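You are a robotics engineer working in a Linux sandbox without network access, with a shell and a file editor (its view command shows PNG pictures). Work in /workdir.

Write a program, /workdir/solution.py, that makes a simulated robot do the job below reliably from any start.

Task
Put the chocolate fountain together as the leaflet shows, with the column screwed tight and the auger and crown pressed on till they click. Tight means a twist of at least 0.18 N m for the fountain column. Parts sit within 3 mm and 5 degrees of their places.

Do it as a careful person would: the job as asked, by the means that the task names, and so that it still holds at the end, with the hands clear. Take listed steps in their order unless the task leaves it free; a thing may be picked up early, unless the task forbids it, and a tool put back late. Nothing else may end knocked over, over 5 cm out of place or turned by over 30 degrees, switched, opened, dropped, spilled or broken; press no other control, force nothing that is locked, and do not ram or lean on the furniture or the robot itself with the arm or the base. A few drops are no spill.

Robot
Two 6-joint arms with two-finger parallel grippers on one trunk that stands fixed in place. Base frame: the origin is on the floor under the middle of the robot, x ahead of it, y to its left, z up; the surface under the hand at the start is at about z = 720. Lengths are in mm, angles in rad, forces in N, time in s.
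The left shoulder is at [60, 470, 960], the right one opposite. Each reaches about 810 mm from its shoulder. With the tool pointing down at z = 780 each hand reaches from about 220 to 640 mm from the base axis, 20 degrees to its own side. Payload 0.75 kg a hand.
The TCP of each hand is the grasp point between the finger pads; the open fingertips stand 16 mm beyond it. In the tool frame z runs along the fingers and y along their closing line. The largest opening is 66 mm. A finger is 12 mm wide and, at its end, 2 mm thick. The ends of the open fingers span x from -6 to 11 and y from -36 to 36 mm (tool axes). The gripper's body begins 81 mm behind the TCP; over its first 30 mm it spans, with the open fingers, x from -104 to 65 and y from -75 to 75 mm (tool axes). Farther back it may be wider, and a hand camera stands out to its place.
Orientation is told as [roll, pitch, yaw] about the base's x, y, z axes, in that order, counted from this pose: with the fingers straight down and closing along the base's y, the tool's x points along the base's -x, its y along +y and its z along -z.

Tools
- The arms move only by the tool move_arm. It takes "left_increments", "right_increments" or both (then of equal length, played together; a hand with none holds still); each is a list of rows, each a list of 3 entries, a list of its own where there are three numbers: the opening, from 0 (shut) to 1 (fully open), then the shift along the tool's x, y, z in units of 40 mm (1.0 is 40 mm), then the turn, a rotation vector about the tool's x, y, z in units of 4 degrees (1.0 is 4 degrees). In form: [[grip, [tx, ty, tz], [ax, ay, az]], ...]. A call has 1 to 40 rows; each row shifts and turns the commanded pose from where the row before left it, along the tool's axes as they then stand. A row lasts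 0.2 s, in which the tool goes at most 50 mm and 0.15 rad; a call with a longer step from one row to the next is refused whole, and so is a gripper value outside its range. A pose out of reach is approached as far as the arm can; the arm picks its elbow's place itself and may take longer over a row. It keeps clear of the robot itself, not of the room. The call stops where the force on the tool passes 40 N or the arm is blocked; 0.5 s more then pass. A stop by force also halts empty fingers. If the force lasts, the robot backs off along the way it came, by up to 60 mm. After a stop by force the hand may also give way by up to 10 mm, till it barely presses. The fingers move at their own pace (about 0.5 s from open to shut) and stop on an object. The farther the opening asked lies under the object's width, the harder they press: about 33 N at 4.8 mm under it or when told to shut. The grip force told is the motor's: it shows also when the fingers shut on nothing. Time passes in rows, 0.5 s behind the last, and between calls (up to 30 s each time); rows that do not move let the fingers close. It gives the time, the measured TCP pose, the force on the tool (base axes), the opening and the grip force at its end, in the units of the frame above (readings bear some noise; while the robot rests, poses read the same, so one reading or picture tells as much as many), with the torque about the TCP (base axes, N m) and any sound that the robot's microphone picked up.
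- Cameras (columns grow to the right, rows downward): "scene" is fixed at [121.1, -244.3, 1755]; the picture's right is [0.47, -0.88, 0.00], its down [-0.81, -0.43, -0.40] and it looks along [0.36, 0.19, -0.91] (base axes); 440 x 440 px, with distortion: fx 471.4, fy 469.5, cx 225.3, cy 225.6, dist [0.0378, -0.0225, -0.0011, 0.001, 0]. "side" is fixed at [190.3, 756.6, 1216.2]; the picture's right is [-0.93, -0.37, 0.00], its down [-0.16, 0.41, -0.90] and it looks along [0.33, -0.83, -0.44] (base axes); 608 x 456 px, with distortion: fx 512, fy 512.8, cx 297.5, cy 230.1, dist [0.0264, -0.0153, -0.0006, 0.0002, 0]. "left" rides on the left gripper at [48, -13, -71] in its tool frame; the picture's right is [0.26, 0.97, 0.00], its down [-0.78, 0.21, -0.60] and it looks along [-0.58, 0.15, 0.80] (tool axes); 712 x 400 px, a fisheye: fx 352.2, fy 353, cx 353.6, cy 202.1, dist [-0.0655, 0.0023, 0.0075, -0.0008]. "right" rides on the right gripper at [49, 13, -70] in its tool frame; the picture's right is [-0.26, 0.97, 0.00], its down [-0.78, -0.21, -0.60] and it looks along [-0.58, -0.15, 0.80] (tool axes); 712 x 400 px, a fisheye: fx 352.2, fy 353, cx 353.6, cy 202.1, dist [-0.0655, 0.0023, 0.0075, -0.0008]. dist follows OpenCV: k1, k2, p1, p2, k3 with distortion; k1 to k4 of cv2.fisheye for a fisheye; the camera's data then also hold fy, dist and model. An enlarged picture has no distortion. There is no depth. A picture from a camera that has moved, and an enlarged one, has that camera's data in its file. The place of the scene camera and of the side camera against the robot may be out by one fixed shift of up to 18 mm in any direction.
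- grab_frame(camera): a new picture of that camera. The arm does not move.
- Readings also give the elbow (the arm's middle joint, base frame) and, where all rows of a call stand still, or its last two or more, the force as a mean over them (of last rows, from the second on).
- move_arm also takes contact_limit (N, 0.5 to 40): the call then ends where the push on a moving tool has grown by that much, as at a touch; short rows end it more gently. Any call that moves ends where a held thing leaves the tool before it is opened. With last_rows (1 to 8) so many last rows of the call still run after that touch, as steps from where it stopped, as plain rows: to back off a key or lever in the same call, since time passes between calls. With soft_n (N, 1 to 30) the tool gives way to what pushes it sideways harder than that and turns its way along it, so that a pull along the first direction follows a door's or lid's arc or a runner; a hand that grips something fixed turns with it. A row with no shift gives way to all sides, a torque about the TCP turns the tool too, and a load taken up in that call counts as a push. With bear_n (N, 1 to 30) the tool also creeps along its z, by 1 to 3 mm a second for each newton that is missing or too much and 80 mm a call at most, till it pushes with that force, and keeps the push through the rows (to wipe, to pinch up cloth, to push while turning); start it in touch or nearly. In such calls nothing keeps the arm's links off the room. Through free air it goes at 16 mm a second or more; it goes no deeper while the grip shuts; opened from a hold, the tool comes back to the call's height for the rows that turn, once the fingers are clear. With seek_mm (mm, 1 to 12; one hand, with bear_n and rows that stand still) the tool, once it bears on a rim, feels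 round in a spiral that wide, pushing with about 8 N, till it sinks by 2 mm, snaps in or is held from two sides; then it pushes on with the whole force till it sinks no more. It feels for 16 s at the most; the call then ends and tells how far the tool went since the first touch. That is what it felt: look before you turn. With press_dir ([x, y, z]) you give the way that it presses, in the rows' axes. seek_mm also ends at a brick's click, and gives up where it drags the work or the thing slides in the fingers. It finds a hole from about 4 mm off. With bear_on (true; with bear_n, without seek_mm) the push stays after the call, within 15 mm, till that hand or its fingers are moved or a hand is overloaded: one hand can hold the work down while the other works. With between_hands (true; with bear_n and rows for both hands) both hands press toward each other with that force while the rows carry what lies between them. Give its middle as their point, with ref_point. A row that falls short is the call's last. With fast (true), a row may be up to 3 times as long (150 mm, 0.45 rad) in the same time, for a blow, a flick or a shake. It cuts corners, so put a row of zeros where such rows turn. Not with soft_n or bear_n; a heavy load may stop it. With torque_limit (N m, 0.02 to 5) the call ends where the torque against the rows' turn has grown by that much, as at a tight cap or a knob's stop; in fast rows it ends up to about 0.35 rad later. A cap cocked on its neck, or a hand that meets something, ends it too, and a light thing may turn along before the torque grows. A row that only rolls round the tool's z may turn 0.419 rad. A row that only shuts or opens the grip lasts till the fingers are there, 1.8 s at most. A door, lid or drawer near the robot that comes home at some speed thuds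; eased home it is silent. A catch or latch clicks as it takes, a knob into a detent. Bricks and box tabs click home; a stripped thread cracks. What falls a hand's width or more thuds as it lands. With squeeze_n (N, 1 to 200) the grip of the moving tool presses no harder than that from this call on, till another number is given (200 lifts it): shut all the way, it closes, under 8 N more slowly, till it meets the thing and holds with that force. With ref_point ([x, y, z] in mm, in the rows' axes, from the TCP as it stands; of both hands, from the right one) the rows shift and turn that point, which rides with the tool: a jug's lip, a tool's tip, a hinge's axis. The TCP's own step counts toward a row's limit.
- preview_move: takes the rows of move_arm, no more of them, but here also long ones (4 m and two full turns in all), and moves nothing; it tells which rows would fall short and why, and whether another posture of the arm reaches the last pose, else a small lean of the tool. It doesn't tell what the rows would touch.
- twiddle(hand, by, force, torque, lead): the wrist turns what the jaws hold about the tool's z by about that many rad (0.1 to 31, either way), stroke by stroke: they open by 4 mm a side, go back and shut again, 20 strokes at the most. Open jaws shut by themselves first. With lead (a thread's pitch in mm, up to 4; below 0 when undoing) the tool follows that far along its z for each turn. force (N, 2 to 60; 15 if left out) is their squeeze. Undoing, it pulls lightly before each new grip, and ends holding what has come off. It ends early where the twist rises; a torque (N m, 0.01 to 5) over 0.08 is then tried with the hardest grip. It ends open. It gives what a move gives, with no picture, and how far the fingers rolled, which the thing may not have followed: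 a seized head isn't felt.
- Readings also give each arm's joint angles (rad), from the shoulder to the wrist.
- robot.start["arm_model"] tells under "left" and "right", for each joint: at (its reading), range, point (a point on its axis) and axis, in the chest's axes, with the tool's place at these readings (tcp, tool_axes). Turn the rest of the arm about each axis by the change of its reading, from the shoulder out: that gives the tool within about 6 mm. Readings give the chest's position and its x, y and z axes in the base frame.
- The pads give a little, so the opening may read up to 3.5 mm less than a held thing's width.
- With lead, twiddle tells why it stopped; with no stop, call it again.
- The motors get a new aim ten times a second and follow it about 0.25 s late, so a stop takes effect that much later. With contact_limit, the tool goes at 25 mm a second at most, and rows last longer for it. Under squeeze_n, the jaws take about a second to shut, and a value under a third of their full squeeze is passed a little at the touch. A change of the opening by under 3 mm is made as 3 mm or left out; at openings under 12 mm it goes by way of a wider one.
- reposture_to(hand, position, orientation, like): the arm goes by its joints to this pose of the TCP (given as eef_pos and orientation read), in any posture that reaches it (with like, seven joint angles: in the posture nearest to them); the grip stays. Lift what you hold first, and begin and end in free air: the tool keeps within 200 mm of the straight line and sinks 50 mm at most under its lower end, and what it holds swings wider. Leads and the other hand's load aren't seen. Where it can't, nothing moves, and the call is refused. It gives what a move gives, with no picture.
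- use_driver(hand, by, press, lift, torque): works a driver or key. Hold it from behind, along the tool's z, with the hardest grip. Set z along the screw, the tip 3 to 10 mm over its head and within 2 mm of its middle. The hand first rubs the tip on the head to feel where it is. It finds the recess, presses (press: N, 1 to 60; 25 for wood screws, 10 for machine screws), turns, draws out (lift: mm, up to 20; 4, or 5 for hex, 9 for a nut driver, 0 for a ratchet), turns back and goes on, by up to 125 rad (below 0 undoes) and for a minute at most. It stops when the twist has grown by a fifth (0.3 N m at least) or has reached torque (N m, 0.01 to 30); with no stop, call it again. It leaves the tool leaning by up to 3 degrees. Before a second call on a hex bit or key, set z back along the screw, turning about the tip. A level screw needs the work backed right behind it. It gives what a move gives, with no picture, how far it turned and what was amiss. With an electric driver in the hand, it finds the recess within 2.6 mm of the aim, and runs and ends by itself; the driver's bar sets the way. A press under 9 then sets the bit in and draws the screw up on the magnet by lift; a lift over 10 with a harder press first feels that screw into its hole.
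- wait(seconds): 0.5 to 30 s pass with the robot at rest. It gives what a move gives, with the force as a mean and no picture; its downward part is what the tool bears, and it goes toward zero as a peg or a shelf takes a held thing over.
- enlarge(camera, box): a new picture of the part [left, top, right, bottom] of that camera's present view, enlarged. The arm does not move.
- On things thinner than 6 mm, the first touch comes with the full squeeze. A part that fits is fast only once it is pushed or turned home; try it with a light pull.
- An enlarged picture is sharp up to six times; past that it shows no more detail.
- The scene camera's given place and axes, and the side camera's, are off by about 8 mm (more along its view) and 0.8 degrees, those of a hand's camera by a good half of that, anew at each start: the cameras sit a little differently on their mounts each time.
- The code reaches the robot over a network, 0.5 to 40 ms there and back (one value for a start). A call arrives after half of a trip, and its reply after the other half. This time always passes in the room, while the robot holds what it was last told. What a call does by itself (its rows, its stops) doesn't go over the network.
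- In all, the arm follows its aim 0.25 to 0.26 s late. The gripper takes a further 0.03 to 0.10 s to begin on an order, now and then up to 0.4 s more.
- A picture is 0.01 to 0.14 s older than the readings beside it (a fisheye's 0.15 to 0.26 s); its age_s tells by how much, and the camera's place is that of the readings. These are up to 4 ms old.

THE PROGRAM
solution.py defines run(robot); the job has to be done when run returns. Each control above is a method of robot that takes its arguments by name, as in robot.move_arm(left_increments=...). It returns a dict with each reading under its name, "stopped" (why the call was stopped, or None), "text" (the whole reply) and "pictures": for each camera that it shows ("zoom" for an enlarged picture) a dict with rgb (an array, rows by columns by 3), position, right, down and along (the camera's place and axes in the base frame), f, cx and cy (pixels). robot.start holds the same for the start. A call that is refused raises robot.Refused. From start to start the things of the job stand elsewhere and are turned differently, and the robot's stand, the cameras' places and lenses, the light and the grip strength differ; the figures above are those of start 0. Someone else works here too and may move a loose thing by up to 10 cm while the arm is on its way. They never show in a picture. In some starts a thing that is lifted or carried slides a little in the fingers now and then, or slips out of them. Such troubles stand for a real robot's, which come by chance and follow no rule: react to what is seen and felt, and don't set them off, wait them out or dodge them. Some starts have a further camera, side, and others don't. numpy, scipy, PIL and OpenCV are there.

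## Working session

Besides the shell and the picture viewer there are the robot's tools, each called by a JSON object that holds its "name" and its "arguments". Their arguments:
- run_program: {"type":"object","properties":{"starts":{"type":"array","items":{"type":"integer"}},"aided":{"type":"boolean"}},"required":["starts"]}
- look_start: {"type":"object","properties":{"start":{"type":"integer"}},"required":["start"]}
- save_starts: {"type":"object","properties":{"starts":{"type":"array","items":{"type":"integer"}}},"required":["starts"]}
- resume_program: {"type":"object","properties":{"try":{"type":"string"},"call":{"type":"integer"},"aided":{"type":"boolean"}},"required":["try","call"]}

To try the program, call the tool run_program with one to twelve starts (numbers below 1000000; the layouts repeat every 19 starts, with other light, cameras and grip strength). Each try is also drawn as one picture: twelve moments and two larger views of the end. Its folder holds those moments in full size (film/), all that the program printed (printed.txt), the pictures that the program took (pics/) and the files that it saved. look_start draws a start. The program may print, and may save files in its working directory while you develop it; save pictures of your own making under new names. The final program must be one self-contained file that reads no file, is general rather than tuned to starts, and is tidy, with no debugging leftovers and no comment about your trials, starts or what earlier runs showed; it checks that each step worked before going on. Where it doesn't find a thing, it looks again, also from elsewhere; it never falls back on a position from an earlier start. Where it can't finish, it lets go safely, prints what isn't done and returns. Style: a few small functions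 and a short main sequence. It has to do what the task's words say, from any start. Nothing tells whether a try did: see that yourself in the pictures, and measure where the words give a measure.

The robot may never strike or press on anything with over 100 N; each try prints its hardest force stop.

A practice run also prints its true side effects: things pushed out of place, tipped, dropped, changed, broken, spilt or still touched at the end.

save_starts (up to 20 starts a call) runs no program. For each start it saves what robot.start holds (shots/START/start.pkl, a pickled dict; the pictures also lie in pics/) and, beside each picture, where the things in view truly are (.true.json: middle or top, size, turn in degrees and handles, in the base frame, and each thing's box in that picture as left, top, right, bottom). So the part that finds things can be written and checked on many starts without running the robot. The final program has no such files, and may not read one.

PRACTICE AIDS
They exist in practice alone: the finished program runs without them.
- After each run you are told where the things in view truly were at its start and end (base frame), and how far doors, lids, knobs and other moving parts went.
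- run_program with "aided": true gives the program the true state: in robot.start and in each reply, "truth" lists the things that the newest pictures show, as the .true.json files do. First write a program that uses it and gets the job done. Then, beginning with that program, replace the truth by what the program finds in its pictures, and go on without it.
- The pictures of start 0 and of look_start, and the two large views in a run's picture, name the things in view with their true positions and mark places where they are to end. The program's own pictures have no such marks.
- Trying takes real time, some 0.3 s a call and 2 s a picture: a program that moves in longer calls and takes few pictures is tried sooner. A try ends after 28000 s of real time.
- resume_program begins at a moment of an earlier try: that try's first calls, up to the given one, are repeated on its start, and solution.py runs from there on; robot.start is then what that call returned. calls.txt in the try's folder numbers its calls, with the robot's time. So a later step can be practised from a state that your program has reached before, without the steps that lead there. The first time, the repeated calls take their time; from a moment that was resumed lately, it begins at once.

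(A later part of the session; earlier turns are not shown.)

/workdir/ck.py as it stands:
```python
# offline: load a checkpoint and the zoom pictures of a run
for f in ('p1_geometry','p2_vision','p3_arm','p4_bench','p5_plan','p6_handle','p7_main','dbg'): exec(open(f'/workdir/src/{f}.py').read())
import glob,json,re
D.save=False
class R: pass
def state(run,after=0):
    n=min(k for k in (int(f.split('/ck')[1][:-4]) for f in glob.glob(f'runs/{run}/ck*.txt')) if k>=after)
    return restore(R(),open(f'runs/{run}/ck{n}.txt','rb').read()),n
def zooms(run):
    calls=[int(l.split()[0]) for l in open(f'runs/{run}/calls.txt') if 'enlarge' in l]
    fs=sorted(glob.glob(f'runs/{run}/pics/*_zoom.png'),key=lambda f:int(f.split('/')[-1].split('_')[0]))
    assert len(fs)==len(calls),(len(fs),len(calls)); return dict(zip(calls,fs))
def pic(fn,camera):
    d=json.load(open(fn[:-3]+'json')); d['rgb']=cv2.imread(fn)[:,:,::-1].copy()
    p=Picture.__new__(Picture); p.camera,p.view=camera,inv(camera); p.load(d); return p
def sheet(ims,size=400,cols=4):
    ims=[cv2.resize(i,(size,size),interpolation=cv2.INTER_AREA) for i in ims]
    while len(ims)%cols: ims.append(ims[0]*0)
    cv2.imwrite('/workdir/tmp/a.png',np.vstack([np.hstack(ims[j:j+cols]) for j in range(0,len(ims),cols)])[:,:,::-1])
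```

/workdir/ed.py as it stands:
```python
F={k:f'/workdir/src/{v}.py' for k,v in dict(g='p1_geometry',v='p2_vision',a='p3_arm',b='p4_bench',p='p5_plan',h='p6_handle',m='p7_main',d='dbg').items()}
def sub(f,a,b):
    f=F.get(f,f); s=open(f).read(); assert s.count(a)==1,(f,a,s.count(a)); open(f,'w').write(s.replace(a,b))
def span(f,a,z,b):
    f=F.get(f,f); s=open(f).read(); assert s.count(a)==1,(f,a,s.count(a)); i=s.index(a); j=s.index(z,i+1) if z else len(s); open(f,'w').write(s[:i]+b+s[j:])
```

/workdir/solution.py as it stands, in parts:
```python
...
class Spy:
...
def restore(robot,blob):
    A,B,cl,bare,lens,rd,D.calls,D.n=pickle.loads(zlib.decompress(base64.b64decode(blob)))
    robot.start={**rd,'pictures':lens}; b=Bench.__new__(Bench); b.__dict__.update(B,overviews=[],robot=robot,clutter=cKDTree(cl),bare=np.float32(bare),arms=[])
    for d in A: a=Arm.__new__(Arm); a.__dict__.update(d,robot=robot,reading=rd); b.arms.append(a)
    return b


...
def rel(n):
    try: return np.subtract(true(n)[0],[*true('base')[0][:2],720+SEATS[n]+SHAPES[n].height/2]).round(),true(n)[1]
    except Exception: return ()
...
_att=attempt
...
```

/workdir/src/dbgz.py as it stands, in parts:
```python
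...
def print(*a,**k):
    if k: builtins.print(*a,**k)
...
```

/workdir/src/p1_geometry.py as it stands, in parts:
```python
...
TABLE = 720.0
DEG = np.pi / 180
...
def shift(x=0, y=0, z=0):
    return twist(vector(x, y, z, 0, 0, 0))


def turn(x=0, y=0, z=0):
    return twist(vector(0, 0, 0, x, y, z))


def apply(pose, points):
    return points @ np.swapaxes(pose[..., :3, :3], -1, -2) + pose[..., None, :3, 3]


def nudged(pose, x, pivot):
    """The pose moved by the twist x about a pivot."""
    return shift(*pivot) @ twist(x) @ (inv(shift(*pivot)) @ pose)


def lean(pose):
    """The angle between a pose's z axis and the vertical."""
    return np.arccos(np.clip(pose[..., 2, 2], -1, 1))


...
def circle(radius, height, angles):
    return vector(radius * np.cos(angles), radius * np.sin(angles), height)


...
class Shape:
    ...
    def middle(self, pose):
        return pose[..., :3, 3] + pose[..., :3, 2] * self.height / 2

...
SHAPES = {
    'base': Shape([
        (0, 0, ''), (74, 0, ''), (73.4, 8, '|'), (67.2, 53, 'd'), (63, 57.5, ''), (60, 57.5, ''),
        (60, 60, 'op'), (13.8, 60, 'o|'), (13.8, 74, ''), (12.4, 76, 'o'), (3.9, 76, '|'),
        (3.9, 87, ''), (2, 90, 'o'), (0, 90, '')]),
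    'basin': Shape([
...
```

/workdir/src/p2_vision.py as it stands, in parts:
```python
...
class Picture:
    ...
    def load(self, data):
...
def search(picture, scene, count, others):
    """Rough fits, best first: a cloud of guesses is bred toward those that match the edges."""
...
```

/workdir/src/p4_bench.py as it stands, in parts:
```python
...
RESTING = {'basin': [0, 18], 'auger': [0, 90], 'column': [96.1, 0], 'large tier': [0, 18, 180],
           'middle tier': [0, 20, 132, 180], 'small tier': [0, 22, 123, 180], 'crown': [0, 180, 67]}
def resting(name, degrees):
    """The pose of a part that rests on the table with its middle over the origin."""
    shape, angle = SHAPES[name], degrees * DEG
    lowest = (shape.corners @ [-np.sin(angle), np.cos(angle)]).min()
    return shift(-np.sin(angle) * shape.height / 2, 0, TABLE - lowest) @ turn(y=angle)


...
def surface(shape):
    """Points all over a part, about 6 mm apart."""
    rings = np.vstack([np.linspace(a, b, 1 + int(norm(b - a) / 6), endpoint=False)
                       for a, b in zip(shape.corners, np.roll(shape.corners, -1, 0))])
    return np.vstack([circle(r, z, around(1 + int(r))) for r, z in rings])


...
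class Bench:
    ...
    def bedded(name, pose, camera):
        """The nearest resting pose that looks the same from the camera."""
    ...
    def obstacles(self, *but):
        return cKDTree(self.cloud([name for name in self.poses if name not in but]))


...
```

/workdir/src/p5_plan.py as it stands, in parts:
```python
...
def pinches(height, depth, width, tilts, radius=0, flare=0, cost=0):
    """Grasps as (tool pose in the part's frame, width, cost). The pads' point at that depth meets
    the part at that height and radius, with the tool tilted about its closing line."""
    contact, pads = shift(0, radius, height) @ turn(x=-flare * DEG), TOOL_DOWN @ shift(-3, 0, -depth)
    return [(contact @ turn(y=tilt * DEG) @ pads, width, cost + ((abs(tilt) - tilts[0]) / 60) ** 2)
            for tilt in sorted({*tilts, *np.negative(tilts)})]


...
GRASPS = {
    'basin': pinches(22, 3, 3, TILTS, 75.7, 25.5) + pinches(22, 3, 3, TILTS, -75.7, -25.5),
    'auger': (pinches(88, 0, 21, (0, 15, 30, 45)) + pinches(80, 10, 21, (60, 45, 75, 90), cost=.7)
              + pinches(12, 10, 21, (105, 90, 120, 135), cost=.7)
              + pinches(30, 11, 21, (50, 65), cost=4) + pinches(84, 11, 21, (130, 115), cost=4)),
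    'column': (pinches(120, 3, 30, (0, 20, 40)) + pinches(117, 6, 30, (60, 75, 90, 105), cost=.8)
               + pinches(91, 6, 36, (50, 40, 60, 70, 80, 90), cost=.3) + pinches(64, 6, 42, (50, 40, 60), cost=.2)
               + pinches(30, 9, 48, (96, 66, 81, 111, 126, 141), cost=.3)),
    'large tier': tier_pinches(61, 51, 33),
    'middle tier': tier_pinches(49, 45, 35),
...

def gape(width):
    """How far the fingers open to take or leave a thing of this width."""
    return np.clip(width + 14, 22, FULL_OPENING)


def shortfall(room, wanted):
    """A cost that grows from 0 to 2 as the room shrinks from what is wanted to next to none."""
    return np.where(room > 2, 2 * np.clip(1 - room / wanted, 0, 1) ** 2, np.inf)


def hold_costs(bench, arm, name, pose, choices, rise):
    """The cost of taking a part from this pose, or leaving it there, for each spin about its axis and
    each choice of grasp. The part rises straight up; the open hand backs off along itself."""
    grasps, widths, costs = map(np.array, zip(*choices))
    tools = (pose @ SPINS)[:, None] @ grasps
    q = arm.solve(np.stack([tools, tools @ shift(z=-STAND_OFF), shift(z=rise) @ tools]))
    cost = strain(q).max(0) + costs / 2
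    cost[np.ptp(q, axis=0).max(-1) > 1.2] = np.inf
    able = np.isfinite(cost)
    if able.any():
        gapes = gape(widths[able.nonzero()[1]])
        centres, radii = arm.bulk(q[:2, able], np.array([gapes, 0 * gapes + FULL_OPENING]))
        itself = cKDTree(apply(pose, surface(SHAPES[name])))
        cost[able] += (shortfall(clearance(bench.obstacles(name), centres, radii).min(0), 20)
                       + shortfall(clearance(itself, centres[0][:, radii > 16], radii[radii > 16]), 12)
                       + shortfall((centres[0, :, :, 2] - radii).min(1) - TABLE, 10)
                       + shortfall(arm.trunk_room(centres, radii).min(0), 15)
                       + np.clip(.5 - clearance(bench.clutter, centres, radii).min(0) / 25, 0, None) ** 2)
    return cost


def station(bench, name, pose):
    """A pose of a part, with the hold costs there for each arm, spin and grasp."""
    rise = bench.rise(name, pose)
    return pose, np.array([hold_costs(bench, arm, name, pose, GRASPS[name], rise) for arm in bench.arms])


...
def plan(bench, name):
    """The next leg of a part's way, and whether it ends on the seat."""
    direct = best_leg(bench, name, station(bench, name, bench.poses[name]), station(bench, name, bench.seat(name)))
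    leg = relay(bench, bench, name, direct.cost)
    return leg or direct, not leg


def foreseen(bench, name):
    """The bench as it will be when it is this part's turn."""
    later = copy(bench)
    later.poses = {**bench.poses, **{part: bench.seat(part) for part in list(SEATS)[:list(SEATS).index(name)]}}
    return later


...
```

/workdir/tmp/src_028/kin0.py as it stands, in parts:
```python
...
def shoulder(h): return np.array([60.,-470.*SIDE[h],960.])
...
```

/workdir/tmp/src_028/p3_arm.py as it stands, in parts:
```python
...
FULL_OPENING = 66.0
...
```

{"name": "run_program", "arguments": {"starts": [76,77,78,79,80,81,82,83,84,85], "aided": true}}

```text
start 76: the program ran to its end; ended at 1700 s after 1275 calls; force stops 0; side effects: none; picture: runs/034_start76/film.png
truly, at the start (base frame, mm): fountain base middle [584.0, -121.0, 765.0], turned -145.0 degrees; fountain basin middle [406.0, -358.0, 738.0], turned -167.0 degrees; large fountain tier middle [365.0, -18.0, 735.0], turned 71.0 degrees; middle fountain tier middle [527.0, 70.0, 735.0], turned 89.0 degrees; small fountain tier middle [547.0, 238.0, 735.0], turned -99.0 degrees; fountain auger middle [569.0, -385.0, 790.0], turned 109.0 degrees; fountain column middle [381.0, -203.0, 742.0], turned -178.0 degrees; fountain crown middle [388.0, 295.0, 732.0], turned -71.0 degrees; drying peg middle [569.0, -385.0, 733.0], turned 109.0 degrees
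truly, at the end (base frame, mm): fountain base middle [583.0, -123.0, 765.0], turned -147.0 degrees; fountain basin middle [584.0, -122.0, 798.0], turned -146.0 degrees; large fountain tier middle [583.0, -122.0, 833.0], turned 15.0 degrees; middle fountain tier middle [582.0, -123.0, 861.0], turned 46.0 degrees; small fountain tier middle [583.0, -123.0, 887.0], turned 8.0 degrees; fountain auger middle [583.0, -123.0, 852.0], turned 99.0 degrees; fountain column middle [583.0, -123.0, 850.0], turned 92.0 degrees; fountain crown middle [583.0, -123.0, 919.0], turned -112.0 degrees; tub lid middle [410.0, 726.0, 774.0], turned 124.0 degrees; food tub middle [410.0, 726.0, 746.0], turned 124.0 degrees

start 77: the program ran to its end; ended at 1467 s after 1070 calls; force stops 0; side effects: fountain column was dropped, not set down; fountain large was dropped, not set down; picture: runs/034_start77/film.png
truly, at the start (base frame, mm): fountain base middle [301.0, -310.0, 765.0], turned -104.0 degrees; fountain basin middle [321.0, -519.0, 738.0], turned -176.0 degrees; large fountain tier middle [447.0, -18.0, 735.0], turned 76.0 degrees; middle fountain tier middle [493.0, -223.0, 735.0], turned -102.0 degrees; small fountain tier middle [571.0, 109.0, 735.0], turned -119.0 degrees; fountain auger middle [574.0, -553.0, 790.0], turned 96.0 degrees; fountain column middle [498.0, -376.0, 742.0], turned 15.0 degrees; fountain crown middle [328.0, -129.0, 732.0], turned -45.0 degrees; drying peg middle [574.0, -553.0, 733.0], turned 96.0 degrees
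truly, at the end (base frame, mm): fountain base middle [301.0, -309.0, 765.0], turned -104.0 degrees; fountain basin middle [301.0, -309.0, 798.0], turned -129.0 degrees; large fountain tier middle [300.0, -310.0, 833.0], turned 33.0 degrees; middle fountain tier middle [301.0, -310.0, 861.0], turned -47.0 degrees; small fountain tier middle [301.0, -309.0, 887.0], turned 73.0 degrees; fountain auger middle [301.0, -309.0, 852.0], turned 16.0 degrees; fountain column middle [301.0, -309.0, 850.0], turned -80.0 degrees; fountain crown middle [301.0, -309.0, 919.0], turned -64.0 degrees

start 78: the program ran to its end; ended at 1503 s after 1155 calls; force stops 0; side effects: fountain column was dropped, not set down; fountain large was dropped, not set down; picture: runs/034_start78/film.png
truly, at the start (base frame, mm): fountain base middle [368.0, 52.0, 765.0], turned 1.0 degrees; fountain basin middle [454.0, -361.0, 738.0], turned 96.0 degrees; large fountain tier middle [391.0, -176.0, 735.0], turned 124.0 degrees; middle fountain tier middle [584.0, 5.0, 735.0], turned 45.0 degrees; small fountain tier middle [585.0, 144.0, 735.0], turned 129.0 degrees; fountain auger middle [658.0, -440.0, 790.0], turned 97.0 degrees; fountain column middle [566.0, -197.0, 742.0], turned -149.0 degrees; fountain crown middle [389.0, 231.0, 732.0], turned 142.0 degrees
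truly, at the end (base frame, mm): fountain base middle [365.0, 54.0, 765.0], turned 4.0 degrees; fountain basin middle [365.0, 54.0, 798.0], turned -151.0 degrees; large fountain tier middle [365.0, 54.0, 833.0], turned -165.0 degrees; middle fountain tier middle [365.0, 53.0, 861.0], turned -67.0 degrees; small fountain tier middle [365.0, 54.0, 887.0], turned 89.0 degrees; fountain auger middle [365.0, 54.0, 852.0], turned 165.0 degrees; fountain column middle [365.0, 54.0, 850.0], turned 68.0 degrees; fountain crown middle [365.0, 54.0, 919.0], turned 110.0 degrees; tub lid middle [331.0, 697.0, 774.0], turned 131.0 degrees; food tub middle [331.0, 697.0, 746.0], turned 131.0 degrees; green tea sachet middle [371.0, 613.0, 723.0], turned 115.0 degrees

start 79: the program ran to its end; ended at 591 s after 458 calls; force stops 0; side effects: none; picture: runs/034_start79/film.png
truly, at the start (base frame, mm): fountain base middle [507.0, 192.0, 765.0], turned -103.0 degrees; fountain basin middle [368.0, 3.0, 738.0], turned -125.0 degrees; large fountain tier middle [359.0, 280.0, 735.0], turned 172.0 degrees; middle fountain tier middle [580.0, 399.0, 735.0], turned -33.0 degrees; small fountain tier middle [640.0, 166.0, 735.0], turned 75.0 degrees; fountain auger middle [571.0, -144.0, 790.0], turned 96.0 degrees; fountain column middle [421.0, -176.0, 742.0], turned -110.0 degrees; fountain crown middle [463.0, 515.0, 732.0], turned 93.0 degrees; drying peg middle [571.0, -144.0, 733.0], turned 96.0 degrees
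truly, at the end (base frame, mm): fountain base middle [507.0, 192.0, 765.0], turned -103.0 degrees; fountain basin middle [506.0, 192.0, 798.0], turned -106.0 degrees; large fountain tier middle [359.0, 280.0, 735.0], turned 172.0 degrees; middle fountain tier middle [580.0, 399.0, 735.0], turned -33.0 degrees; small fountain tier middle [436.0, 405.0, 735.0], turned 155.0 degrees; fountain auger middle [507.0, 192.0, 852.0], turned 33.0 degrees; fountain column middle [538.0, 47.0, 742.0], turned 44.0 degrees; fountain crown middle [463.0, 515.0, 732.0], turned 93.0 degrees

start 80: the program ran to its end; ended at 1865 s after 1327 calls; force stops 0; side effects: none; picture: runs/034_start80/film.png
truly, at the start (base frame, mm): fountain base middle [677.0, -141.0, 765.0], turned 43.0 degrees; fountain basin middle [525.0, -414.0, 738.0], turned -25.0 degrees; large fountain tier middle [405.0, -46.0, 735.0], turned -153.0 degrees; middle fountain tier middle [563.0, 29.0, 735.0], turned 90.0 degrees; small fountain tier middle [548.0, 188.0, 735.0], turned -2.0 degrees; fountain auger middle [741.0, -439.0, 790.0], turned 82.0 degrees; fountain column middle [499.0, -227.0, 742.0], turned 31.0 degrees; fountain crown middle [377.0, 134.0, 732.0], turned 132.0 degrees; wide stock bag middle [392.0, 410.0, 760.0], turned 95.0 degrees
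truly, at the end (base frame, mm): fountain base middle [678.0, -142.0, 765.0], turned 40.0 degrees; fountain basin middle [678.0, -142.0, 798.0], turned -63.0 degrees; large fountain tier middle [678.0, -142.0, 833.0], turned -88.0 degrees; middle fountain tier middle [678.0, -142.0, 861.0], turned -22.0 degrees; small fountain tier middle [678.0, -141.0, 887.0], turned 98.0 degrees; fountain auger middle [678.0, -142.0, 852.0], turned 128.0 degrees; fountain column middle [678.0, -142.0, 850.0], turned 125.0 degrees; fountain crown middle [678.0, -142.0, 919.0], turned 113.0 degrees; tub lid middle [304.0, 643.0, 774.0], turned 137.0 degrees; food tub middle [304.0, 643.0, 746.0], turned 137.0 degrees; green tea sachet middle [352.0, 564.0, 723.0], turned 120.0 degrees

start 81: the program ran to its end; ended at 340 s after 250 calls; force stops 0; side effects: none; picture: runs/034_start81/film.png
truly, at the start (base frame, mm): fountain base middle [558.0, -98.0, 765.0], turned 25.0 degrees; fountain basin middle [362.0, -372.0, 738.0], turned 76.0 degrees; large fountain tier middle [348.0, -54.0, 735.0], turned -146.0 degrees; middle fountain tier middle [518.0, 159.0, 735.0], turned 86.0 degrees; small fountain tier middle [445.0, 278.0, 735.0], turned 15.0 degrees; fountain auger middle [654.0, -309.0, 790.0], turned 75.0 degrees; fountain column middle [611.0, -437.0, 742.0], turned 146.0 degrees; fountain crown middle [346.0, 130.0, 732.0], turned 27.0 degrees
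truly, at the end (base frame, mm): fountain base middle [558.0, -98.0, 765.0], turned 25.0 degrees; fountain basin middle [558.0, -97.0, 798.0], turned 49.0 degrees; large fountain tier middle [348.0, -54.0, 735.0], turned -146.0 degrees; middle fountain tier middle [518.0, 159.0, 735.0], turned 86.0 degrees; small fountain tier middle [445.0, 278.0, 735.0], turned 15.0 degrees; fountain auger middle [694.0, -206.0, 731.0], turned 114.0 degrees; fountain column middle [611.0, -437.0, 742.0], turned 146.0 degrees; fountain crown middle [346.0, 130.0, 732.0], turned 27.0 degrees; tub lid middle [411.0, 722.0, 774.0], turned 124.0 degrees; food tub middle [411.0, 722.0, 746.0], turned 124.0 degrees

start 82: the program ran to its end; ended at 1575 s after 1119 calls; force stops 0; side effects: none; picture: runs/034_start82/film.png
truly, at the start (base frame, mm): fountain base middle [587.0, -95.0, 765.0], turned -65.0 degrees; fountain basin middle [451.0, -341.0, 738.0], turned -179.0 degrees; large fountain tier middle [325.0, -7.0, 735.0], turned -25.0 degrees; middle fountain tier middle [622.0, 88.0, 735.0], turned 175.0 degrees; small fountain tier middle [472.0, 107.0, 735.0], turned 127.0 degrees; fountain auger middle [640.0, -444.0, 790.0], turned 124.0 degrees; fountain column middle [611.0, -297.0, 742.0], turned 63.0 degrees; fountain crown middle [341.0, 215.0, 732.0], turned 122.0 degrees
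truly, at the end (base frame, mm): fountain base middle [587.0, -97.0, 765.0], turned -67.0 degrees; fountain basin middle [587.0, -96.0, 798.0], turned 132.0 degrees; large fountain tier middle [587.0, -97.0, 833.0], turned -134.0 degrees; middle fountain tier middle [587.0, -96.0, 861.0], turned 11.0 degrees; small fountain tier middle [587.0, -96.0, 887.0], turned 20.0 degrees; fountain auger middle [587.0, -97.0, 852.0], turned 133.0 degrees; fountain column middle [587.0, -97.0, 850.0], turned 20.0 degrees; fountain crown middle [587.0, -97.0, 919.0], turned 78.0 degrees; tub lid middle [309.0, 666.0, 774.0], turned 132.0 degrees; food tub middle [309.0, 666.0, 746.0], turned 132.0 degrees

start 83: the program ran to its end; ended at 1572 s after 1190 calls; force stops 0; side effects: none; picture: runs/034_start83/film.png
truly, at the start (base frame, mm): fountain base middle [552.0, -23.0, 765.0], turned -118.0 degrees; fountain basin middle [389.0, -312.0, 738.0], turned -107.0 degrees; large fountain tier middle [573.0, 201.0, 735.0], turned -86.0 degrees; middle fountain tier middle [406.0, 237.0, 735.0], turned -40.0 degrees; small fountain tier middle [345.0, -5.0, 735.0], turned -62.0 degrees; fountain auger middle [591.0, -315.0, 790.0], turned 81.0 degrees; fountain column middle [608.0, -221.0, 742.0], turned -12.0 degrees; fountain crown middle [361.0, 370.0, 732.0], turned 116.0 degrees
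truly, at the end (base frame, mm): fountain base middle [553.0, -28.0, 765.0], turned -123.0 degrees; fountain basin middle [554.0, -28.0, 798.0], turned -129.0 degrees; large fountain tier middle [553.0, -28.0, 833.0], turned -159.0 degrees; middle fountain tier middle [554.0, -28.0, 861.0], turned 37.0 degrees; small fountain tier middle [553.0, -27.0, 887.0], turned -113.0 degrees; fountain auger middle [553.0, -28.0, 852.0], turned 78.0 degrees; fountain column middle [553.0, -28.0, 850.0], turned -127.0 degrees; fountain crown middle [553.0, -28.0, 919.0], turned -38.0 degrees; tub lid middle [320.0, 799.0, 774.0], turned 130.0 degrees; food tub middle [320.0, 799.0, 746.0], turned 130.0 degrees

start 84: the program ran to its end; ended at 1328 s after 993 calls; force stops 0; side effects: fountain basin was dropped, not set down; fountain column was dropped, not set down; fountain large was dropped, not set down; picture: runs/034_start84/film.png
truly, at the start (base frame, mm): fountain base middle [384.0, -165.0, 765.0], turned 0.0 degrees; fountain basin middle [373.0, -386.0, 738.0], turned 145.0 degrees; large fountain tier middle [456.0, 58.0, 735.0], turned -180.0 degrees; middle fountain tier middle [585.0, -47.0, 735.0], turned -15.0 degrees; small fountain tier middle [638.0, 123.0, 735.0], turned -53.0 degrees; fountain auger middle [616.0, -440.0, 790.0], turned 91.0 degrees; fountain column middle [619.0, -197.0, 742.0], turned -168.0 degrees; fountain crown middle [450.0, 190.0, 732.0], turned 40.0 degrees; drying peg middle [616.0, -440.0, 733.0], turned 91.0 degrees
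truly, at the end (base frame, mm): fountain base middle [384.0, -165.0, 765.0], turned 0.0 degrees; fountain basin middle [384.0, -164.0, 798.0], turned 173.0 degrees; large fountain tier middle [384.0, -164.0, 833.0], turned 127.0 degrees; middle fountain tier middle [383.0, -165.0, 861.0], turned 16.0 degrees; small fountain tier middle [383.0, -165.0, 887.0], turned 151.0 degrees; fountain auger middle [384.0, -165.0, 852.0], turned 161.0 degrees; fountain column middle [384.0, -165.0, 850.0], turned -70.0 degrees; fountain crown middle [384.0, -165.0, 919.0], turned 105.0 degrees; tub lid middle [451.0, 723.0, 774.0], turned 122.0 degrees

start 85: the program ran to its end; ended at 322 s after 248 calls; force stops 0; side effects: none; picture: runs/034_start85/film.png
truly, at the start (base frame, mm): fountain base middle [611.0, 51.0, 765.0], turned 76.0 degrees; fountain basin middle [378.0, -180.0, 738.0], turned 165.0 degrees; large fountain tier middle [413.0, 159.0, 735.0], turned -171.0 degrees; middle fountain tier middle [627.0, 226.0, 735.0], turned 84.0 degrees; small fountain tier middle [581.0, 353.0, 735.0], turned -35.0 degrees; fountain auger middle [644.0, -169.0, 790.0], turned 131.0 degrees; fountain column middle [546.0, -191.0, 742.0], turned 45.0 degrees; fountain crown middle [403.0, 395.0, 732.0], turned 80.0 degrees
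truly, at the end (base frame, mm): fountain base middle [611.0, 51.0, 765.0], turned 76.0 degrees; fountain basin middle [611.0, 50.0, 798.0], turned 162.0 degrees; large fountain tier middle [413.0, 159.0, 735.0], turned -171.0 degrees; middle fountain tier middle [627.0, 226.0, 735.0], turned 84.0 degrees; small fountain tier middle [581.0, 353.0, 735.0], turned -35.0 degrees; fountain auger middle [686.0, -104.0, 731.0], turned 91.0 degrees; fountain column middle [547.0, -193.0, 742.0], turned -2.0 degrees; fountain crown middle [403.0, 395.0, 732.0], turned 80.0 degrees; tub lid middle [373.0, 899.0, 774.0], turned 129.0 degrees; wide stock bag middle [430.0, 656.0, 760.0], turned 88.0 degrees
```

```bash
cd /workdir; for s in 79 81 85; do echo == $s; ./lg 034_start$s . 9000 | grep -v -E "fit|sink|hover|passed|bear|CHECK" | tail -9 | cut -c1-150 | head -8; done; for s in 76 77 78 80 82 83 84; do echo == $s; ./lg 034_start$s . 9000 | grep -E "MISHAP|PLAN small|FROM small" | grep -v INJ | cut -c1-110; done
```

```text
== 79
[443 584s] FROM column [530. 48. 742.] 96 ([538,47,742],96,44)
[443 584s] PLAN column right inf True tilt 40 w 30
[443 584s] MISHAP reach_for no grasp suits the column
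[451 587s] survey lost []
[451 587s] FROM column [530. 48. 742.] 96 ([538,47,742],96,44)
[451 587s] PLAN column right inf True tilt 40 w 30
[451 587s] MISHAP reach_for no grasp suits the column
[458 587s] survey lost []
== 81
[233 331s] FROM auger [702. -200. 730.] 90 ([694,-206,731],89,114)
[233 331s] PLAN auger right inf True tilt 45 w 21
[233 331s] MISHAP reach_for no grasp suits the auger
[242 335s] survey lost []
[242 335s] FROM auger [702. -200. 730.] 90 ([694,-206,731],89,114)
[242 335s] PLAN auger right inf True tilt 45 w 21
[242 335s] MISHAP reach_for no grasp suits the auger
[250 335s] survey lost []
== 85
[231 315s] FROM auger [685. -100. 730.] 90 ([686,-104,731],90,91)
[231 315s] PLAN auger right inf True tilt 45 w 21
[231 315s] MISHAP reach_for no grasp suits the auger
[240 318s] survey lost []
[240 318s] FROM auger [685. -100. 730.] 90 ([686,-104,731],90,91)
[240 318s] PLAN auger right inf True tilt 45 w 21
[240 318s] MISHAP reach_for no grasp suits the auger
[248 318s] survey lost []
== 76
[61 116s] FROM small tier [547. 254. 735.] 0 ([547,238,735],0,-99)
[61 116s] PLAN small tier left 2.27 False tilt 0 w 39
[289 421s] MISHAP carry stopped in row 4 (right hand): the held thing left the tool; the commanded pose is now
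[1054 1364s] FROM small tier [389. 163. 745.] 123 ([388,148,744],122,20)
[1054 1364s] PLAN small tier left 8.47 False tilt 72 w 39
[1097 1456s] FROM small tier [397. 67. 734.] 0 ([395,52,735],0,31)
[1097 1456s] PLAN small tier right 0.78 True tilt 25 w 39
== 77
[60 119s] FROM small tier [550. 104. 736.] 0 ([571,109,735],0,-119)
[60 119s] PLAN small tier left 2.08 False tilt 15 w 39
[898 1199s] FROM small tier [375. 78. 745.] 123 ([396,83,744],122,-16)
[898 1199s] PLAN small tier left 8.33 False tilt 72 w 39
[939 1298s] FROM small tier [351. -8. 736.] 0 ([371,-3,735],0,87)
[939 1298s] PLAN small tier right 0.64 True tilt 0 w 39
== 78
[60 116s] FROM small tier [592. 127. 736.] 0 ([585,144,735],0,129)
[60 116s] PLAN small tier left 0.79 True tilt 15 w 39
[73 136s] MISHAP reach_for the basin is not where it was
[382 502s] MISHAP hover the column keeps sliding in the hand
[763 973s] MISHAP carry stopped in row 5 (right hand): the held thing left the tool; the commanded pose is now
[1034 1307s] FROM small tier [513. 163. 745.] 123 ([506,180,744],122,36)
[1034 1307s] PLAN small tier left 7.26 True tilt 72 w 39
== 80
[67 115s] FROM small tier [590. 226. 735.] 0 ([548,188,735],0,-2)
[67 115s] PLAN small tier left 2.84 False tilt 0 w 39
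[984 1371s] MISHAP grip the fingers missed their hold
[1147 1586s] FROM small tier [463. 28. 745.] 123 ([424,-12,744],122,-54)
[1147 1586s] PLAN small tier left 10.68 False tilt 72 w 39
[1190 1665s] FROM small tier [461. 23. 736.] 0 ([423,-16,735],0,42)
[1190 1665s] PLAN small tier right 1.38 True tilt 46 w 39
== 82
[58 122s] FROM small tier [460. 107. 735.] 0 ([472,107,735],0,127)
[58 122s] PLAN small tier right 1.96 True tilt 40 w 39
[984 1344s] FROM small tier [459. 184. 745.] 123 ([473,185,744],122,-17)
[984 1344s] PLAN small tier left 7.56 True tilt 72 w 39
== 83
[87 143s] FROM small tier [344. -0. 737.] 0 ([345,-5,735],0,-62)
[87 143s] PLAN small tier right 1.29 True tilt 33 w 39
[1052 1352s] FROM small tier [360. 221. 745.] 123 ([361,216,744],122,-36)
[1052 1352s] PLAN small tier left 7.29 True tilt 72 w 39
== 84
[61 117s] FROM small tier [652. 108. 737.] 0 ([638,123,735],0,-53)
[61 117s] PLAN small tier left 1.75 True tilt 46 w 39
[857 1099s] FROM small tier [381. 18. 745.] 123 ([366,32,745],123,-33)
[857 1099s] PLAN small tier left 7.25 True tilt 72 w 39
```

```bash
cd /workdir && nproc && cat > t_sw.py <<'E'
exec(open('/workdir/ck.py').read())
log=lambda *a:0
run=sys.argv[1]; b0,_=state(run,0); rng=np.random.default_rng(1)
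SW={'auger':pinches(60,10,21,(30,45,60,75,105,120,135,150)),'column':pinches(117,8,30,(36,51,66,81,111,126,141,156))}
H={'auger':60,'column':117}
out=[]
for n,kind in (('auger','drop'),('column','drop'),('column','moved')):
    b=foreseen(b0,n); b.poses=dict(b.poses); p0=b0.poses[n]; m0=SHAPES[n].middle(p0); res=[]
    while len(res)<25:
        if kind=='drop':
            xy=m0[:2]+rng.uniform(0,.6)*(b.poses['base'][:2,3]-m0[:2])+rng.normal(size=2)*50; p=shift(*xy)@turn(z=rng.uniform(0,6.3))@resting(n,RESTING[n][n=='auger'])
        else:
            p=nudged(p0,[*circle(rng.uniform(0,100),0,rng.uniform(0,6.3)),0,0,rng.uniform(-.9,.9)],m0)
        if b.obstacles(n).query(apply(p,surface(SHAPES[n])))[0].min()<(1 if kind=='drop' else 15): continue
        b.poses[n]=p; c=station(b,n,p)[1].min(); r='.'
        if not np.isfinite(c):
            r='X%d '%min(norm((SHAPES[n].middle(p)-a.shoulder[:3,3])[:2]) for a in b.arms)
            for ang in (45,30,15):
                if any(np.isfinite(hold_costs(b,a,n,nudged(p,[0,0,0,0,0,s*ang*DEG],(p@shift(z=H[n]))[:3,3]),SW[n],0).min()) for a in b.arms for s in (1,-1)): r=str(ang//15)
        res.append(r)
    out.append(''.join(sorted(res)).lstrip('.'))
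print(run[-2:],' | '.join(out))
E
ls -d runs/034_start{76,77,78,79,80,81,82,83,84,85} runs/029_start{86,87,88,89,90,91,92,93,94} | sed 's/runs.//' | xargs -P 6 -n 1 python3 t_sw.py
```

```text
2
86 22X647  | X560 X664 X699 X735 X755 X774  | X696 X702 X711 X715 X716 X726 X751 X755 X764 X764 X768 X771 X804 
89 3X539  | X580 X742  | X729 
87 2223 | 1 | 
91 X509  | 1 | 
88 112233X543 X572 X612 X653  | 123X634 X663 X671 X672 X676 X680  | X646 X654 X658 X696 X712 X716 X723 X740 X742 X751 
90 22233X593 X608 X625 X640 X646 X657 X657 X661 X680 X685 X699  | 2333X623 X672 X719 X727  | 3X722 X723 X726 X733 X762 
92  | 33X685 X746  | 113
93 11223X530 X608 X634 X653 X656 X679 X695 X719 X742  |  | X663 
94  | 1123X605 X623 X650 X653 X722  | 111223X653 X686 X688 X694 X712 X718 X723 
78  |  | 
79 23X598 X605 X690 X715  |  | 
77 12X346  |  | 
76 12X476 X580  |  | 
82 11123X582 X588 X608 X624 X629 X632 X663  | X719  | 
80 122333X681 X698 X704 X724 X751 X751 X754 X754 X761 X820  |  | 
81 3X615 X634 X656 X656 X696 X722  |  | 
83 11X561 X577 X580 X599 X613 X629 X687 X696 X710  |  | 
85 12X641 X649 X667 X673 X698 X712 X716 X717 X726 X729 X733 X743 X746 X801  |  | 
84  |  | 
```

```bash
cd /workdir && cat > t_sw2.py <<'E'
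exec(open('/workdir/ck.py').read())
log=lambda *a:0
# collect no-grasp cases
CASES=[]; rng=np.random.default_rng(1); tot={}
for run in [f'034_start{s}' for s in range(76,86)]+[f'029_start{s}' for s in range(86,95)]:
  b0,_=state(run,0)
  for n,kind in (('auger','drop'),('column','drop'),('column','moved')):
    b=foreseen(b0,n); b.poses=dict(b.poses); p0=b0.bedded(n,b0.poses[n],b0.camera); m0=SHAPES[n].middle(p0); k=0
    while k<12:
        if kind=='drop':
            xy=m0[:2]+rng.uniform(0,.6)*(b.poses['base'][:2,3]-m0[:2])+rng.normal(size=2)*50; p=shift(*xy)@turn(z=rng.uniform(0,6.3))@resting(n,RESTING[n][n=='auger'])
        else: p=shift(*circle(rng.uniform(50,100),0,rng.uniform(0,6.3)))@p0
        if b.obstacles(n).query(apply(p,surface(SHAPES[n])))[0].min()<(3 if kind=='drop' else 15): continue
        if norm((SHAPES[n].middle(p)-b.poses['base'][:3,3])[:2])<80: continue
        b.poses[n]=p; k+=1; tot[n,kind]=tot.get((n,kind),0)+1
        if not np.isfinite(station(b,n,p)[1].min()): CASES.append((run,n,kind,p))
pickle.dump(CASES,open('tmp/nograsp.pkl','wb'))
for key,t in tot.items(): print(key,sum(c[1:3]==key for c in CASES),'/',t)
E
time python3 t_sw2.py
cat > t_sw3.py <<'E'
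exec(open('/workdir/ck.py').read())
log=lambda *a:0
import inspect
CASES=pickle.load(open('tmp/nograsp.pkl','rb')); B={r:state(r,0)[0] for r in {c[0] for c in CASES}}
SRC=open('src/p5_plan.py').read(); SRC=SRC[SRC.index('def gape'):SRC.index('def station')]
G0=dict(GRASPS)
def bench_for(c):
    run,n,kind,p=c; b=foreseen(B[run],n); b.poses=dict(b.poses); b.poses[n]=p; return b
def trial(tag,subs=(),more={}):
    s=SRC
    for a,z in subs: assert a in s,a; s=s.replace(a,z)
    exec(s,globals()); GRASPS.update({n:G0[n]+more.get(n,[]) for n in G0}); left=[c for c in CASES if not np.isfinite(station(bench_for(c),c[1],c[3])[1].min())]
    print(tag,[sum(c[1:3]==key for c in left) for key in (('auger','drop'),('column','drop'),('column','moved'))],flush=True); return left
A=[('.min(1) - TABLE, 10)','.min(1) - TABLE + 6, 10)')]
C=[('centres, radii).min(0), 20)','centres, radii).min(0) + 6, 20)')]
N=[('centres, radii).min(0), 20)','centres, radii).min(0) + 600, 20)')]
O=[('0 * gapes + FULL_OPENING','gapes')]
M={'auger':pinches(9,11,21,(150,60,75))+pinches(97,11,21,(30,45,60,75,90,105,120)),'column':pinches(10,11,48,(51,66,81,96,111,126,141,156))+pinches(124,10,30,(25,45,60,75,90,105,120,135))}
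if sys.argv[0]=='t_sw3.py':
    trial('table',A); trial('obst',C); trial('no obst',N); trial('opening',O); trial('more',(),M); trial('table+more',A,M); trial('all',A+C+O,M)
E
time python3 t_sw3.py
```

```text
('auger', 'drop') 66 / 228
('column', 'drop') 29 / 228
('column', 'moved') 35 / 228
table [35, 14, 23]
obst [49, 25, 32]
no obst [30, 15, 24]
opening [66, 29, 35]
more [56, 20, 23]
table+more [31, 10, 11]
all [18, 10, 5]
real	0m49.944s
user	0m50.071s
sys	0m0.028s

real	0m35.329s
user	0m34.713s
sys	0m0.772s
```

```bash
cd /workdir && python3 - <<'E'
import glob,pickle,re,numpy as np,os
for d in sorted(glob.glob('runs/0[123]*_start*')):
    if not os.path.exists(d+'/log.txt'): continue
    L=open(d+'/log.txt').read().split('\n')
    for i,l in enumerate(L):
        m=re.search(r'MISHAP \w+ the (\w+).* is not where it was',l)
        if not m: continue
        n=m[1] if m[1]!='fountain' else 'base'
        def scene(rng):
            for j in rng:
                f=re.search(r'fit (\d+) '+n+r'\S* m=(\S+)',L[j])
                if f and float(f[2])>.7 and os.path.exists(d+'/f%03d.pkl'%int(f[1])):
                    p=pickle.load(open(d+'/f%03d.pkl'%int(f[1]),'rb'))
                    if p['camera'][2,3]>1500: return (p['r'][0]@np.r_[p['pivot'],1])[:2]
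        a,b=scene(range(i,0,-1)),scene(range(i,len(L)))
        if a is not None and b is not None and np.linalg.norm(a-b)>20:
            r=lambda p:int(min(np.linalg.norm(p-[60,s]) for s in(470,-470)))
            print(d[5:],n,a.round(),'moved',int(np.linalg.norm(a-b)),'reach',r(a),'->',r(b),'radius',int(np.linalg.norm(a)),'->',int(np.linalg.norm(b)),l.split(']')[0][1:])
        break
E
```

```text
022_start39 small [550.  94.] moved 55 reach 617 -> 564 radius 557 -> 536 617 774s
022_start40 small [567. 136.] moved 78 reach 607 -> 541 radius 583 -> 508 945 1089s
022_start45 column [ 611. -224.] moved 192 reach 603 -> 440 radius 650 -> 469 199 309s
025_start53 large [310.  35.] moved 60 reach 501 -> 525 radius 312 -> 333 539 673s
026_start64 crown [373. 363.] moved 80 reach 330 -> 401 radius 520 -> 521 1061 1232s
026_start74 auger [ 705. -314.] moved 388 reach 663 -> 564 radius 771 -> 429 232 304s
027_start84 basin [ 387. -400.] moved 67 reach 334 -> 399 radius 557 -> 609 149 237s
029_start89 basin [ 410. -363.] moved 51 reach 365 -> 367 radius 547 -> 502 78 144s
030_start88 basin [ 360. -397.] moved 55 reach 308 -> 279 radius 536 -> 561 75 160s
030_start90 basin [ 390. -148.] moved 57 reach 461 -> 511 radius 417 -> 414 71 148s
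030_start91 large [ 364. -238.] moved 72 reach 382 -> 450 radius 434 -> 441 758 1046s
030_start97 auger [ 667. -447.] moved 650 reach 607 -> 459 radius 803 -> 391 783 840s
031_start99 middle [570.  34.] moved 107 reach 671 -> 610 radius 570 -> 482 220 346s
032_start90 middle [469. 523.] moved 80 reach 412 -> 487 radius 702 -> 779 314 579s
032_start91 small [618. 191.] moved 93 reach 623 -> 717 radius 646 -> 714 63 144s
032_start93 small [449. 239.] moved 74 reach 452 -> 526 radius 508 -> 543 73 145s
032_start95 small [397. 151.] moved 77 reach 463 -> 444 radius 424 -> 483 159 308s
032_start97 middle [591.  -3.] moved 58 reach 706 -> 653 radius 590 -> 568 183 323s
034_start78 basin [ 461. -378.] moved 74 reach 411 -> 454 radius 595 -> 669 73 136s
```

```bash
cd /workdir && cat > e_tmp.py <<'E'
from ed import *
span('p',"def shortfall(","def hold_costs",'''def shortfall(room, wanted):
    """A cost that grows as the room shrinks from what is wanted; a light touch is the last resort."""
    return np.where(room > -3.5, 2 * np.clip(1 - room / wanted, 0, None) ** 2 + (10 - room) * (room < 2), np.inf)


''')
sub('p',"""              + pinches(30, 11, 21, (50, 65), cost=4) + pinches(84, 11, 21, (130, 115), cost=4)),""",
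"""              + pinches(30, 11, 21, (50, 65), cost=4) + pinches(84, 11, 21, (130, 115), cost=4)
              + pinches(9, 11, 21, (150,), cost=4) + pinches(97, 11, 21, (45, 30, 60, 90), cost=4)),""")
sub('p',"""               + pinches(30, 9, 48, (96, 66, 81, 111, 126, 141), cost=.3)),""",
"""               + pinches(30, 9, 48, (96, 66, 81, 111, 126, 141), cost=.3)
               + pinches(10, 11, 48, (111, 81, 96, 126, 151), cost=4) + pinches(124, 10, 30, (45, 30, 65), cost=4)),""")
E
python3 e_tmp.py
cat > t_sw4.py <<'E'
exec(open('/workdir/t_sw3.py').read())
left=trial('new')
for c in left:
    b=bench_for(c); m=SHAPES[c[1]].middle(c[3]); print(c[1][0],int(min(norm((m-a.shoulder[:3,3])[:2]) for a in b.arms)),int(norm((m-b.poses['base'][:3,3])[:2])),end=' | ')
print()
for run,n,ck in (('034_start79','column',440),('034_start81','auger',225),('034_start85','auger',225)):
    b,k=state(run,ck); t=time.time(); leg,last=plan(b,n); print(run,k,round(leg.cost,1),last,leg.arm.name,round(180-lean(leg.grasp)/DEG),leg.width,'closing line',round(np.arcsin((leg.start@leg.grasp)[2,1])/DEG),round(lean(leg.end)/DEG),round(time.time()-t))
E
python3 t_sw4.py; ls runs/034_start{79,81,85}/ck*
```

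```text
new [24, 11, 5]
a 689 172 | a 710 280 | a 770 273 | a 727 119 | a 764 211 | a 798 351 | a 655 112 | a 733 162 | a 670 185 | a 746 164 | a 770 110 | a 698 136 | a 778 178 | a 764 148 | a 750 147 | a 813 206 | a 736 167 | c 782 314 | c 796 328 | c 782 324 | c 779 249 | a 668 121 | a 641 92 | c 748 207 | c 685 144 | c 695 146 | c 770 308 | c 763 254 | c 729 146 | a 700 314 | a 687 231 | a 749 362 | a 660 127 | a 610 130 | c 719 164 | c 734 204 | c 714 202 | c 640 110 | c 717 186 | c 670 139 | 
034_start79 444 15.4 False right 81 48 closing line 36 96 10
034_start81 225 16.5 False right 105 21 closing line 6 90 14
034_start85 232 inf True right 45 21 closing line 0 0 0
runs/034_start79/ck157.txt
runs/034_start79/ck192.txt
runs/034_start79/ck258.txt
runs/034_start79/ck292.txt
runs/034_start79/ck367.txt
runs/034_start79/ck401.txt
runs/034_start79/ck412.txt
runs/034_start79/ck420.txt
runs/034_start79/ck428.txt
runs/034_start79/ck436.txt
runs/034_start79/ck444.txt
runs/034_start81/ck152.txt
runs/034_start81/ck179.txt
runs/034_start81/ck198.txt
runs/034_start81/ck207.txt
runs/034_start81/ck216.txt
runs/034_start81/ck225.txt
runs/034_start81/ck234.txt
runs/034_start81/ck68.txt
runs/034_start81/ck96.txt
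runs/034_start85/ck150.txt
runs/034_start85/ck177.txt
runs/034_start85/ck196.txt
runs/034_start85/ck205.txt
runs/034_start85/ck214.txt
runs/034_start85/ck223.txt
runs/034_start85/ck232.txt
runs/034_start85/ck61.txt
runs/034_start85/ck91.txt
```

```bash
cd /workdir && cat > e_tmp.py <<'E'
from ed import *
span('p',"def shortfall(","def hold_costs",'''def shortfall(room, wanted, least=-3.5):
    """A cost that grows as the room shrinks from what is wanted; a light touch is the last resort."""
    return np.where(room > least, 2 * np.clip(1 - room / wanted, 0, 1) ** 2 + (10 - room) * (room < 2), np.inf)


''')
sub('p',".min(1) - TABLE, 10)",".min(1) - TABLE, 10, least=-8)")
E
python3 e_tmp.py; python3 t_sw4.py | cut -c1-500
python3 - <<'E'
B={t:open(f'/workdir/runs/{r}/ck{k}.txt').read() for t,r,k in ((587,'034_start79',444),(331,'034_start81',225),(315,'034_start85',232))}
open('/workdir/src/blob.py','w').write('BLOBS=%r\n'%B+'''
def run(robot):
    robot=Spy(robot); b=restore(robot,BLOBS[min(BLOBS,key=lambda t:abs(t-robot.start['t']))]); n=b.due
    _att(b,put_on,n); log('END',b.built,rel(n))
''')
E
./mkd dbg dbg2 blob dbgz; python3 -m py_compile solution.py; sed -n 444p runs/034_start79/calls.txt; sed -n 225p runs/034_start81/calls.txt; sed -n 232p runs/034_start85/calls.txt
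```

```text
new [14, 9, 5]
a 689 172 | a 770 273 | a 764 211 | a 798 351 | a 733 162 | a 746 164 | a 770 110 | a 778 178 | a 764 148 | a 750 147 | a 813 206 | a 736 167 | c 782 314 | c 796 328 | c 782 324 | c 779 249 | c 748 207 | c 685 144 | c 695 146 | c 770 308 | c 763 254 | c 729 146 | a 749 362 | a 610 130 | c 719 164 | c 734 204 | c 717 186 | c 670 139 | 
034_start79 444 15.4 False right 81 48 closing line 36 96 10
034_start81 225 16.5 False right 105 21 closing line 6 90 14
034_start85 232 inf True right 45 21 closing line 0 0 0
444 587.1 s wait
225 331.3 s wait
232 318.1 s wait
```

{"name": "resume_program", "arguments": {"try": "034_start79", "call": 444, "aided": true}}

```text
start 79: the program ran to its end; ended at 751 s after 133 calls; force stops 0; side effects: none; picture: runs/035_start79/film.png
truly, at the start (base frame, mm): fountain base middle [507.0, 192.0, 765.0], turned -103.0 degrees; fountain basin middle [368.0, 3.0, 738.0], turned -125.0 degrees; large fountain tier middle [359.0, 280.0, 735.0], turned 172.0 degrees; middle fountain tier middle [580.0, 399.0, 735.0], turned -33.0 degrees; small fountain tier middle [640.0, 166.0, 735.0], turned 75.0 degrees; fountain auger middle [571.0, -144.0, 790.0], turned 96.0 degrees; fountain column middle [421.0, -176.0, 742.0], turned -110.0 degrees; fountain crown middle [463.0, 515.0, 732.0], turned 93.0 degrees; drying peg middle [571.0, -144.0, 733.0], turned 96.0 degrees
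truly, at the end (base frame, mm): fountain base middle [507.0, 192.0, 765.0], turned -103.0 degrees; fountain basin middle [506.0, 192.0, 798.0], turned -106.0 degrees; large fountain tier middle [359.0, 280.0, 735.0], turned 172.0 degrees; middle fountain tier middle [580.0, 399.0, 735.0], turned -33.0 degrees; small fountain tier middle [436.0, 405.0, 735.0], turned 155.0 degrees; fountain auger middle [507.0, 192.0, 852.0], turned 33.0 degrees; fountain column middle [507.0, 192.0, 856.0], turned 121.0 degrees; fountain crown middle [463.0, 515.0, 732.0], turned 93.0 degrees
```

{"name": "resume_program", "arguments": {"try": "034_start81", "call": 225, "aided": true}}

```text
start 81: the program ran to its end; ended at 519 s after 123 calls; force stops 0; side effects: none; picture: runs/036_start81/film.png
truly, at the start (base frame, mm): fountain base middle [558.0, -98.0, 765.0], turned 25.0 degrees; fountain basin middle [362.0, -372.0, 738.0], turned 76.0 degrees; large fountain tier middle [348.0, -54.0, 735.0], turned -146.0 degrees; middle fountain tier middle [518.0, 159.0, 735.0], turned 86.0 degrees; small fountain tier middle [445.0, 278.0, 735.0], turned 15.0 degrees; fountain auger middle [654.0, -309.0, 790.0], turned 75.0 degrees; fountain column middle [611.0, -437.0, 742.0], turned 146.0 degrees; fountain crown middle [346.0, 130.0, 732.0], turned 27.0 degrees
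truly, at the end (base frame, mm): fountain base middle [558.0, -98.0, 765.0], turned 25.0 degrees; fountain basin middle [558.0, -97.0, 798.0], turned 49.0 degrees; large fountain tier middle [348.0, -54.0, 735.0], turned -146.0 degrees; middle fountain tier middle [518.0, 159.0, 735.0], turned 86.0 degrees; small fountain tier middle [445.0, 278.0, 735.0], turned 15.0 degrees; fountain auger middle [558.0, -98.0, 852.0], turned 109.0 degrees; fountain column middle [611.0, -437.0, 742.0], turned 146.0 degrees; fountain crown middle [346.0, 130.0, 732.0], turned 27.0 degrees; tub lid middle [411.0, 722.0, 774.0], turned 124.0 degrees; food tub middle [411.0, 722.0, 746.0], turned 124.0 degrees
```

```bash
cd /workdir; for r in 035_start79 036_start81; do ./lg $r . 999 | grep -v -E "fit|sink|CHECK|survey" | cut -c1-120 | head -12; done; cat > t_sw5.py <<'E'
exec(open('/workdir/t_sw3.py').read())
left=trial('new'); k=0
L=[(bench_for(c),c[1]) for c in left]+[(state('034_start85',225)[0],'auger')]
for b,n in L:
    b.poses={p:v for p,v in b.poses.items() if p in ('base','basin','auger','peg',n)}; r=np.isfinite(station(b,n,b.poses[n])[1].min()); k+=r
print(k,len(L),r)
E
python3 t_sw5.py
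```

```text
[452 588s] PLAN column right 15.44 False tilt 81 w 48
[463 624s] held column [0.9 0.3 0.8 0.7 -0.1 -0.1] 46.6 33.3
[475 641s] sunk column [0.6 0. -0.2]
[486 654s] PLAN column left 0.69 True tilt 60 w 42
[497 676s] held column [1. -0.4 -0.3 -0.2 -0.2 0.2] 41.1 33.5
[501 687s] hover column 132 [2. -4. 139.] 1
[514 697s] sunk column [0.5 -0.3 -1.6]
[516 698s] passed column 114 [0. -1. 116.] 0 est [0.5 -0.1 108.4]
[571 738s] sunk column [0.9 -0. -1.1]
[576 744s] FITTED column True [0. 0. 0.] 0.0 [0. 0. 6.] 0
[577 751s] END ['base','basin','auger','column'] (array([0.,0.,6.]),0)
[234 332s] PLAN auger right 16.46 False tilt 105 w 21
[243 367s] >> {'stopped': 'stopped in row 7 (right hand): the held thing left the tool; the commanded pose is now the me
[243 367s] MISHAP take stopped in row 7 (right hand): the held thing left the tool; the commanded pose is now the measur
[256 381s] PLAN auger right 16.5 False tilt 105 w 21
[267 417s] held auger [1.7 -0.2 -1.7 -0.8 0.4 0.] 20.0 32.8
[282 435s] sunk auger [3.1 -1.1 0.9]
[294 445s] PLAN auger right 1.89 True tilt 45 w 21
[305 464s] held auger [1.1 -0.1 1.2 -0. -0.6 -0.] 19.2 33.3
[309 476s] SLID auger [4.3 0.3 -4.2 0.3 -2.4 -0.]
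[313 481s] hover auger 32 [2. 0. 40.] 1
[328 493s] sunk auger [-0.8 -0.2 -0.3]
[330 494s] passed auger 14 [-2. -1. 10.] 1 est [-0.8 -0.1 9.6]
new [14, 9, 5]
2 29 True
```

```bash
cd /workdir && ./mkf && rm -rf tmp/src_037 && cp -r src tmp/src_037 && cp solution.py tmp/solution_037.py && awk 'length>120' solution.py | wc -l && grep -n -i -E "dbg|log\(|truth|pickle|open\(" solution.py; python3 -m pyflakes solution.py 2>&1 | head
```

```text
1593 solution.py
78775053d16bbd0bc82e56dfa132deaa  solution.py
0
python3.13: No module named pyflakes
```

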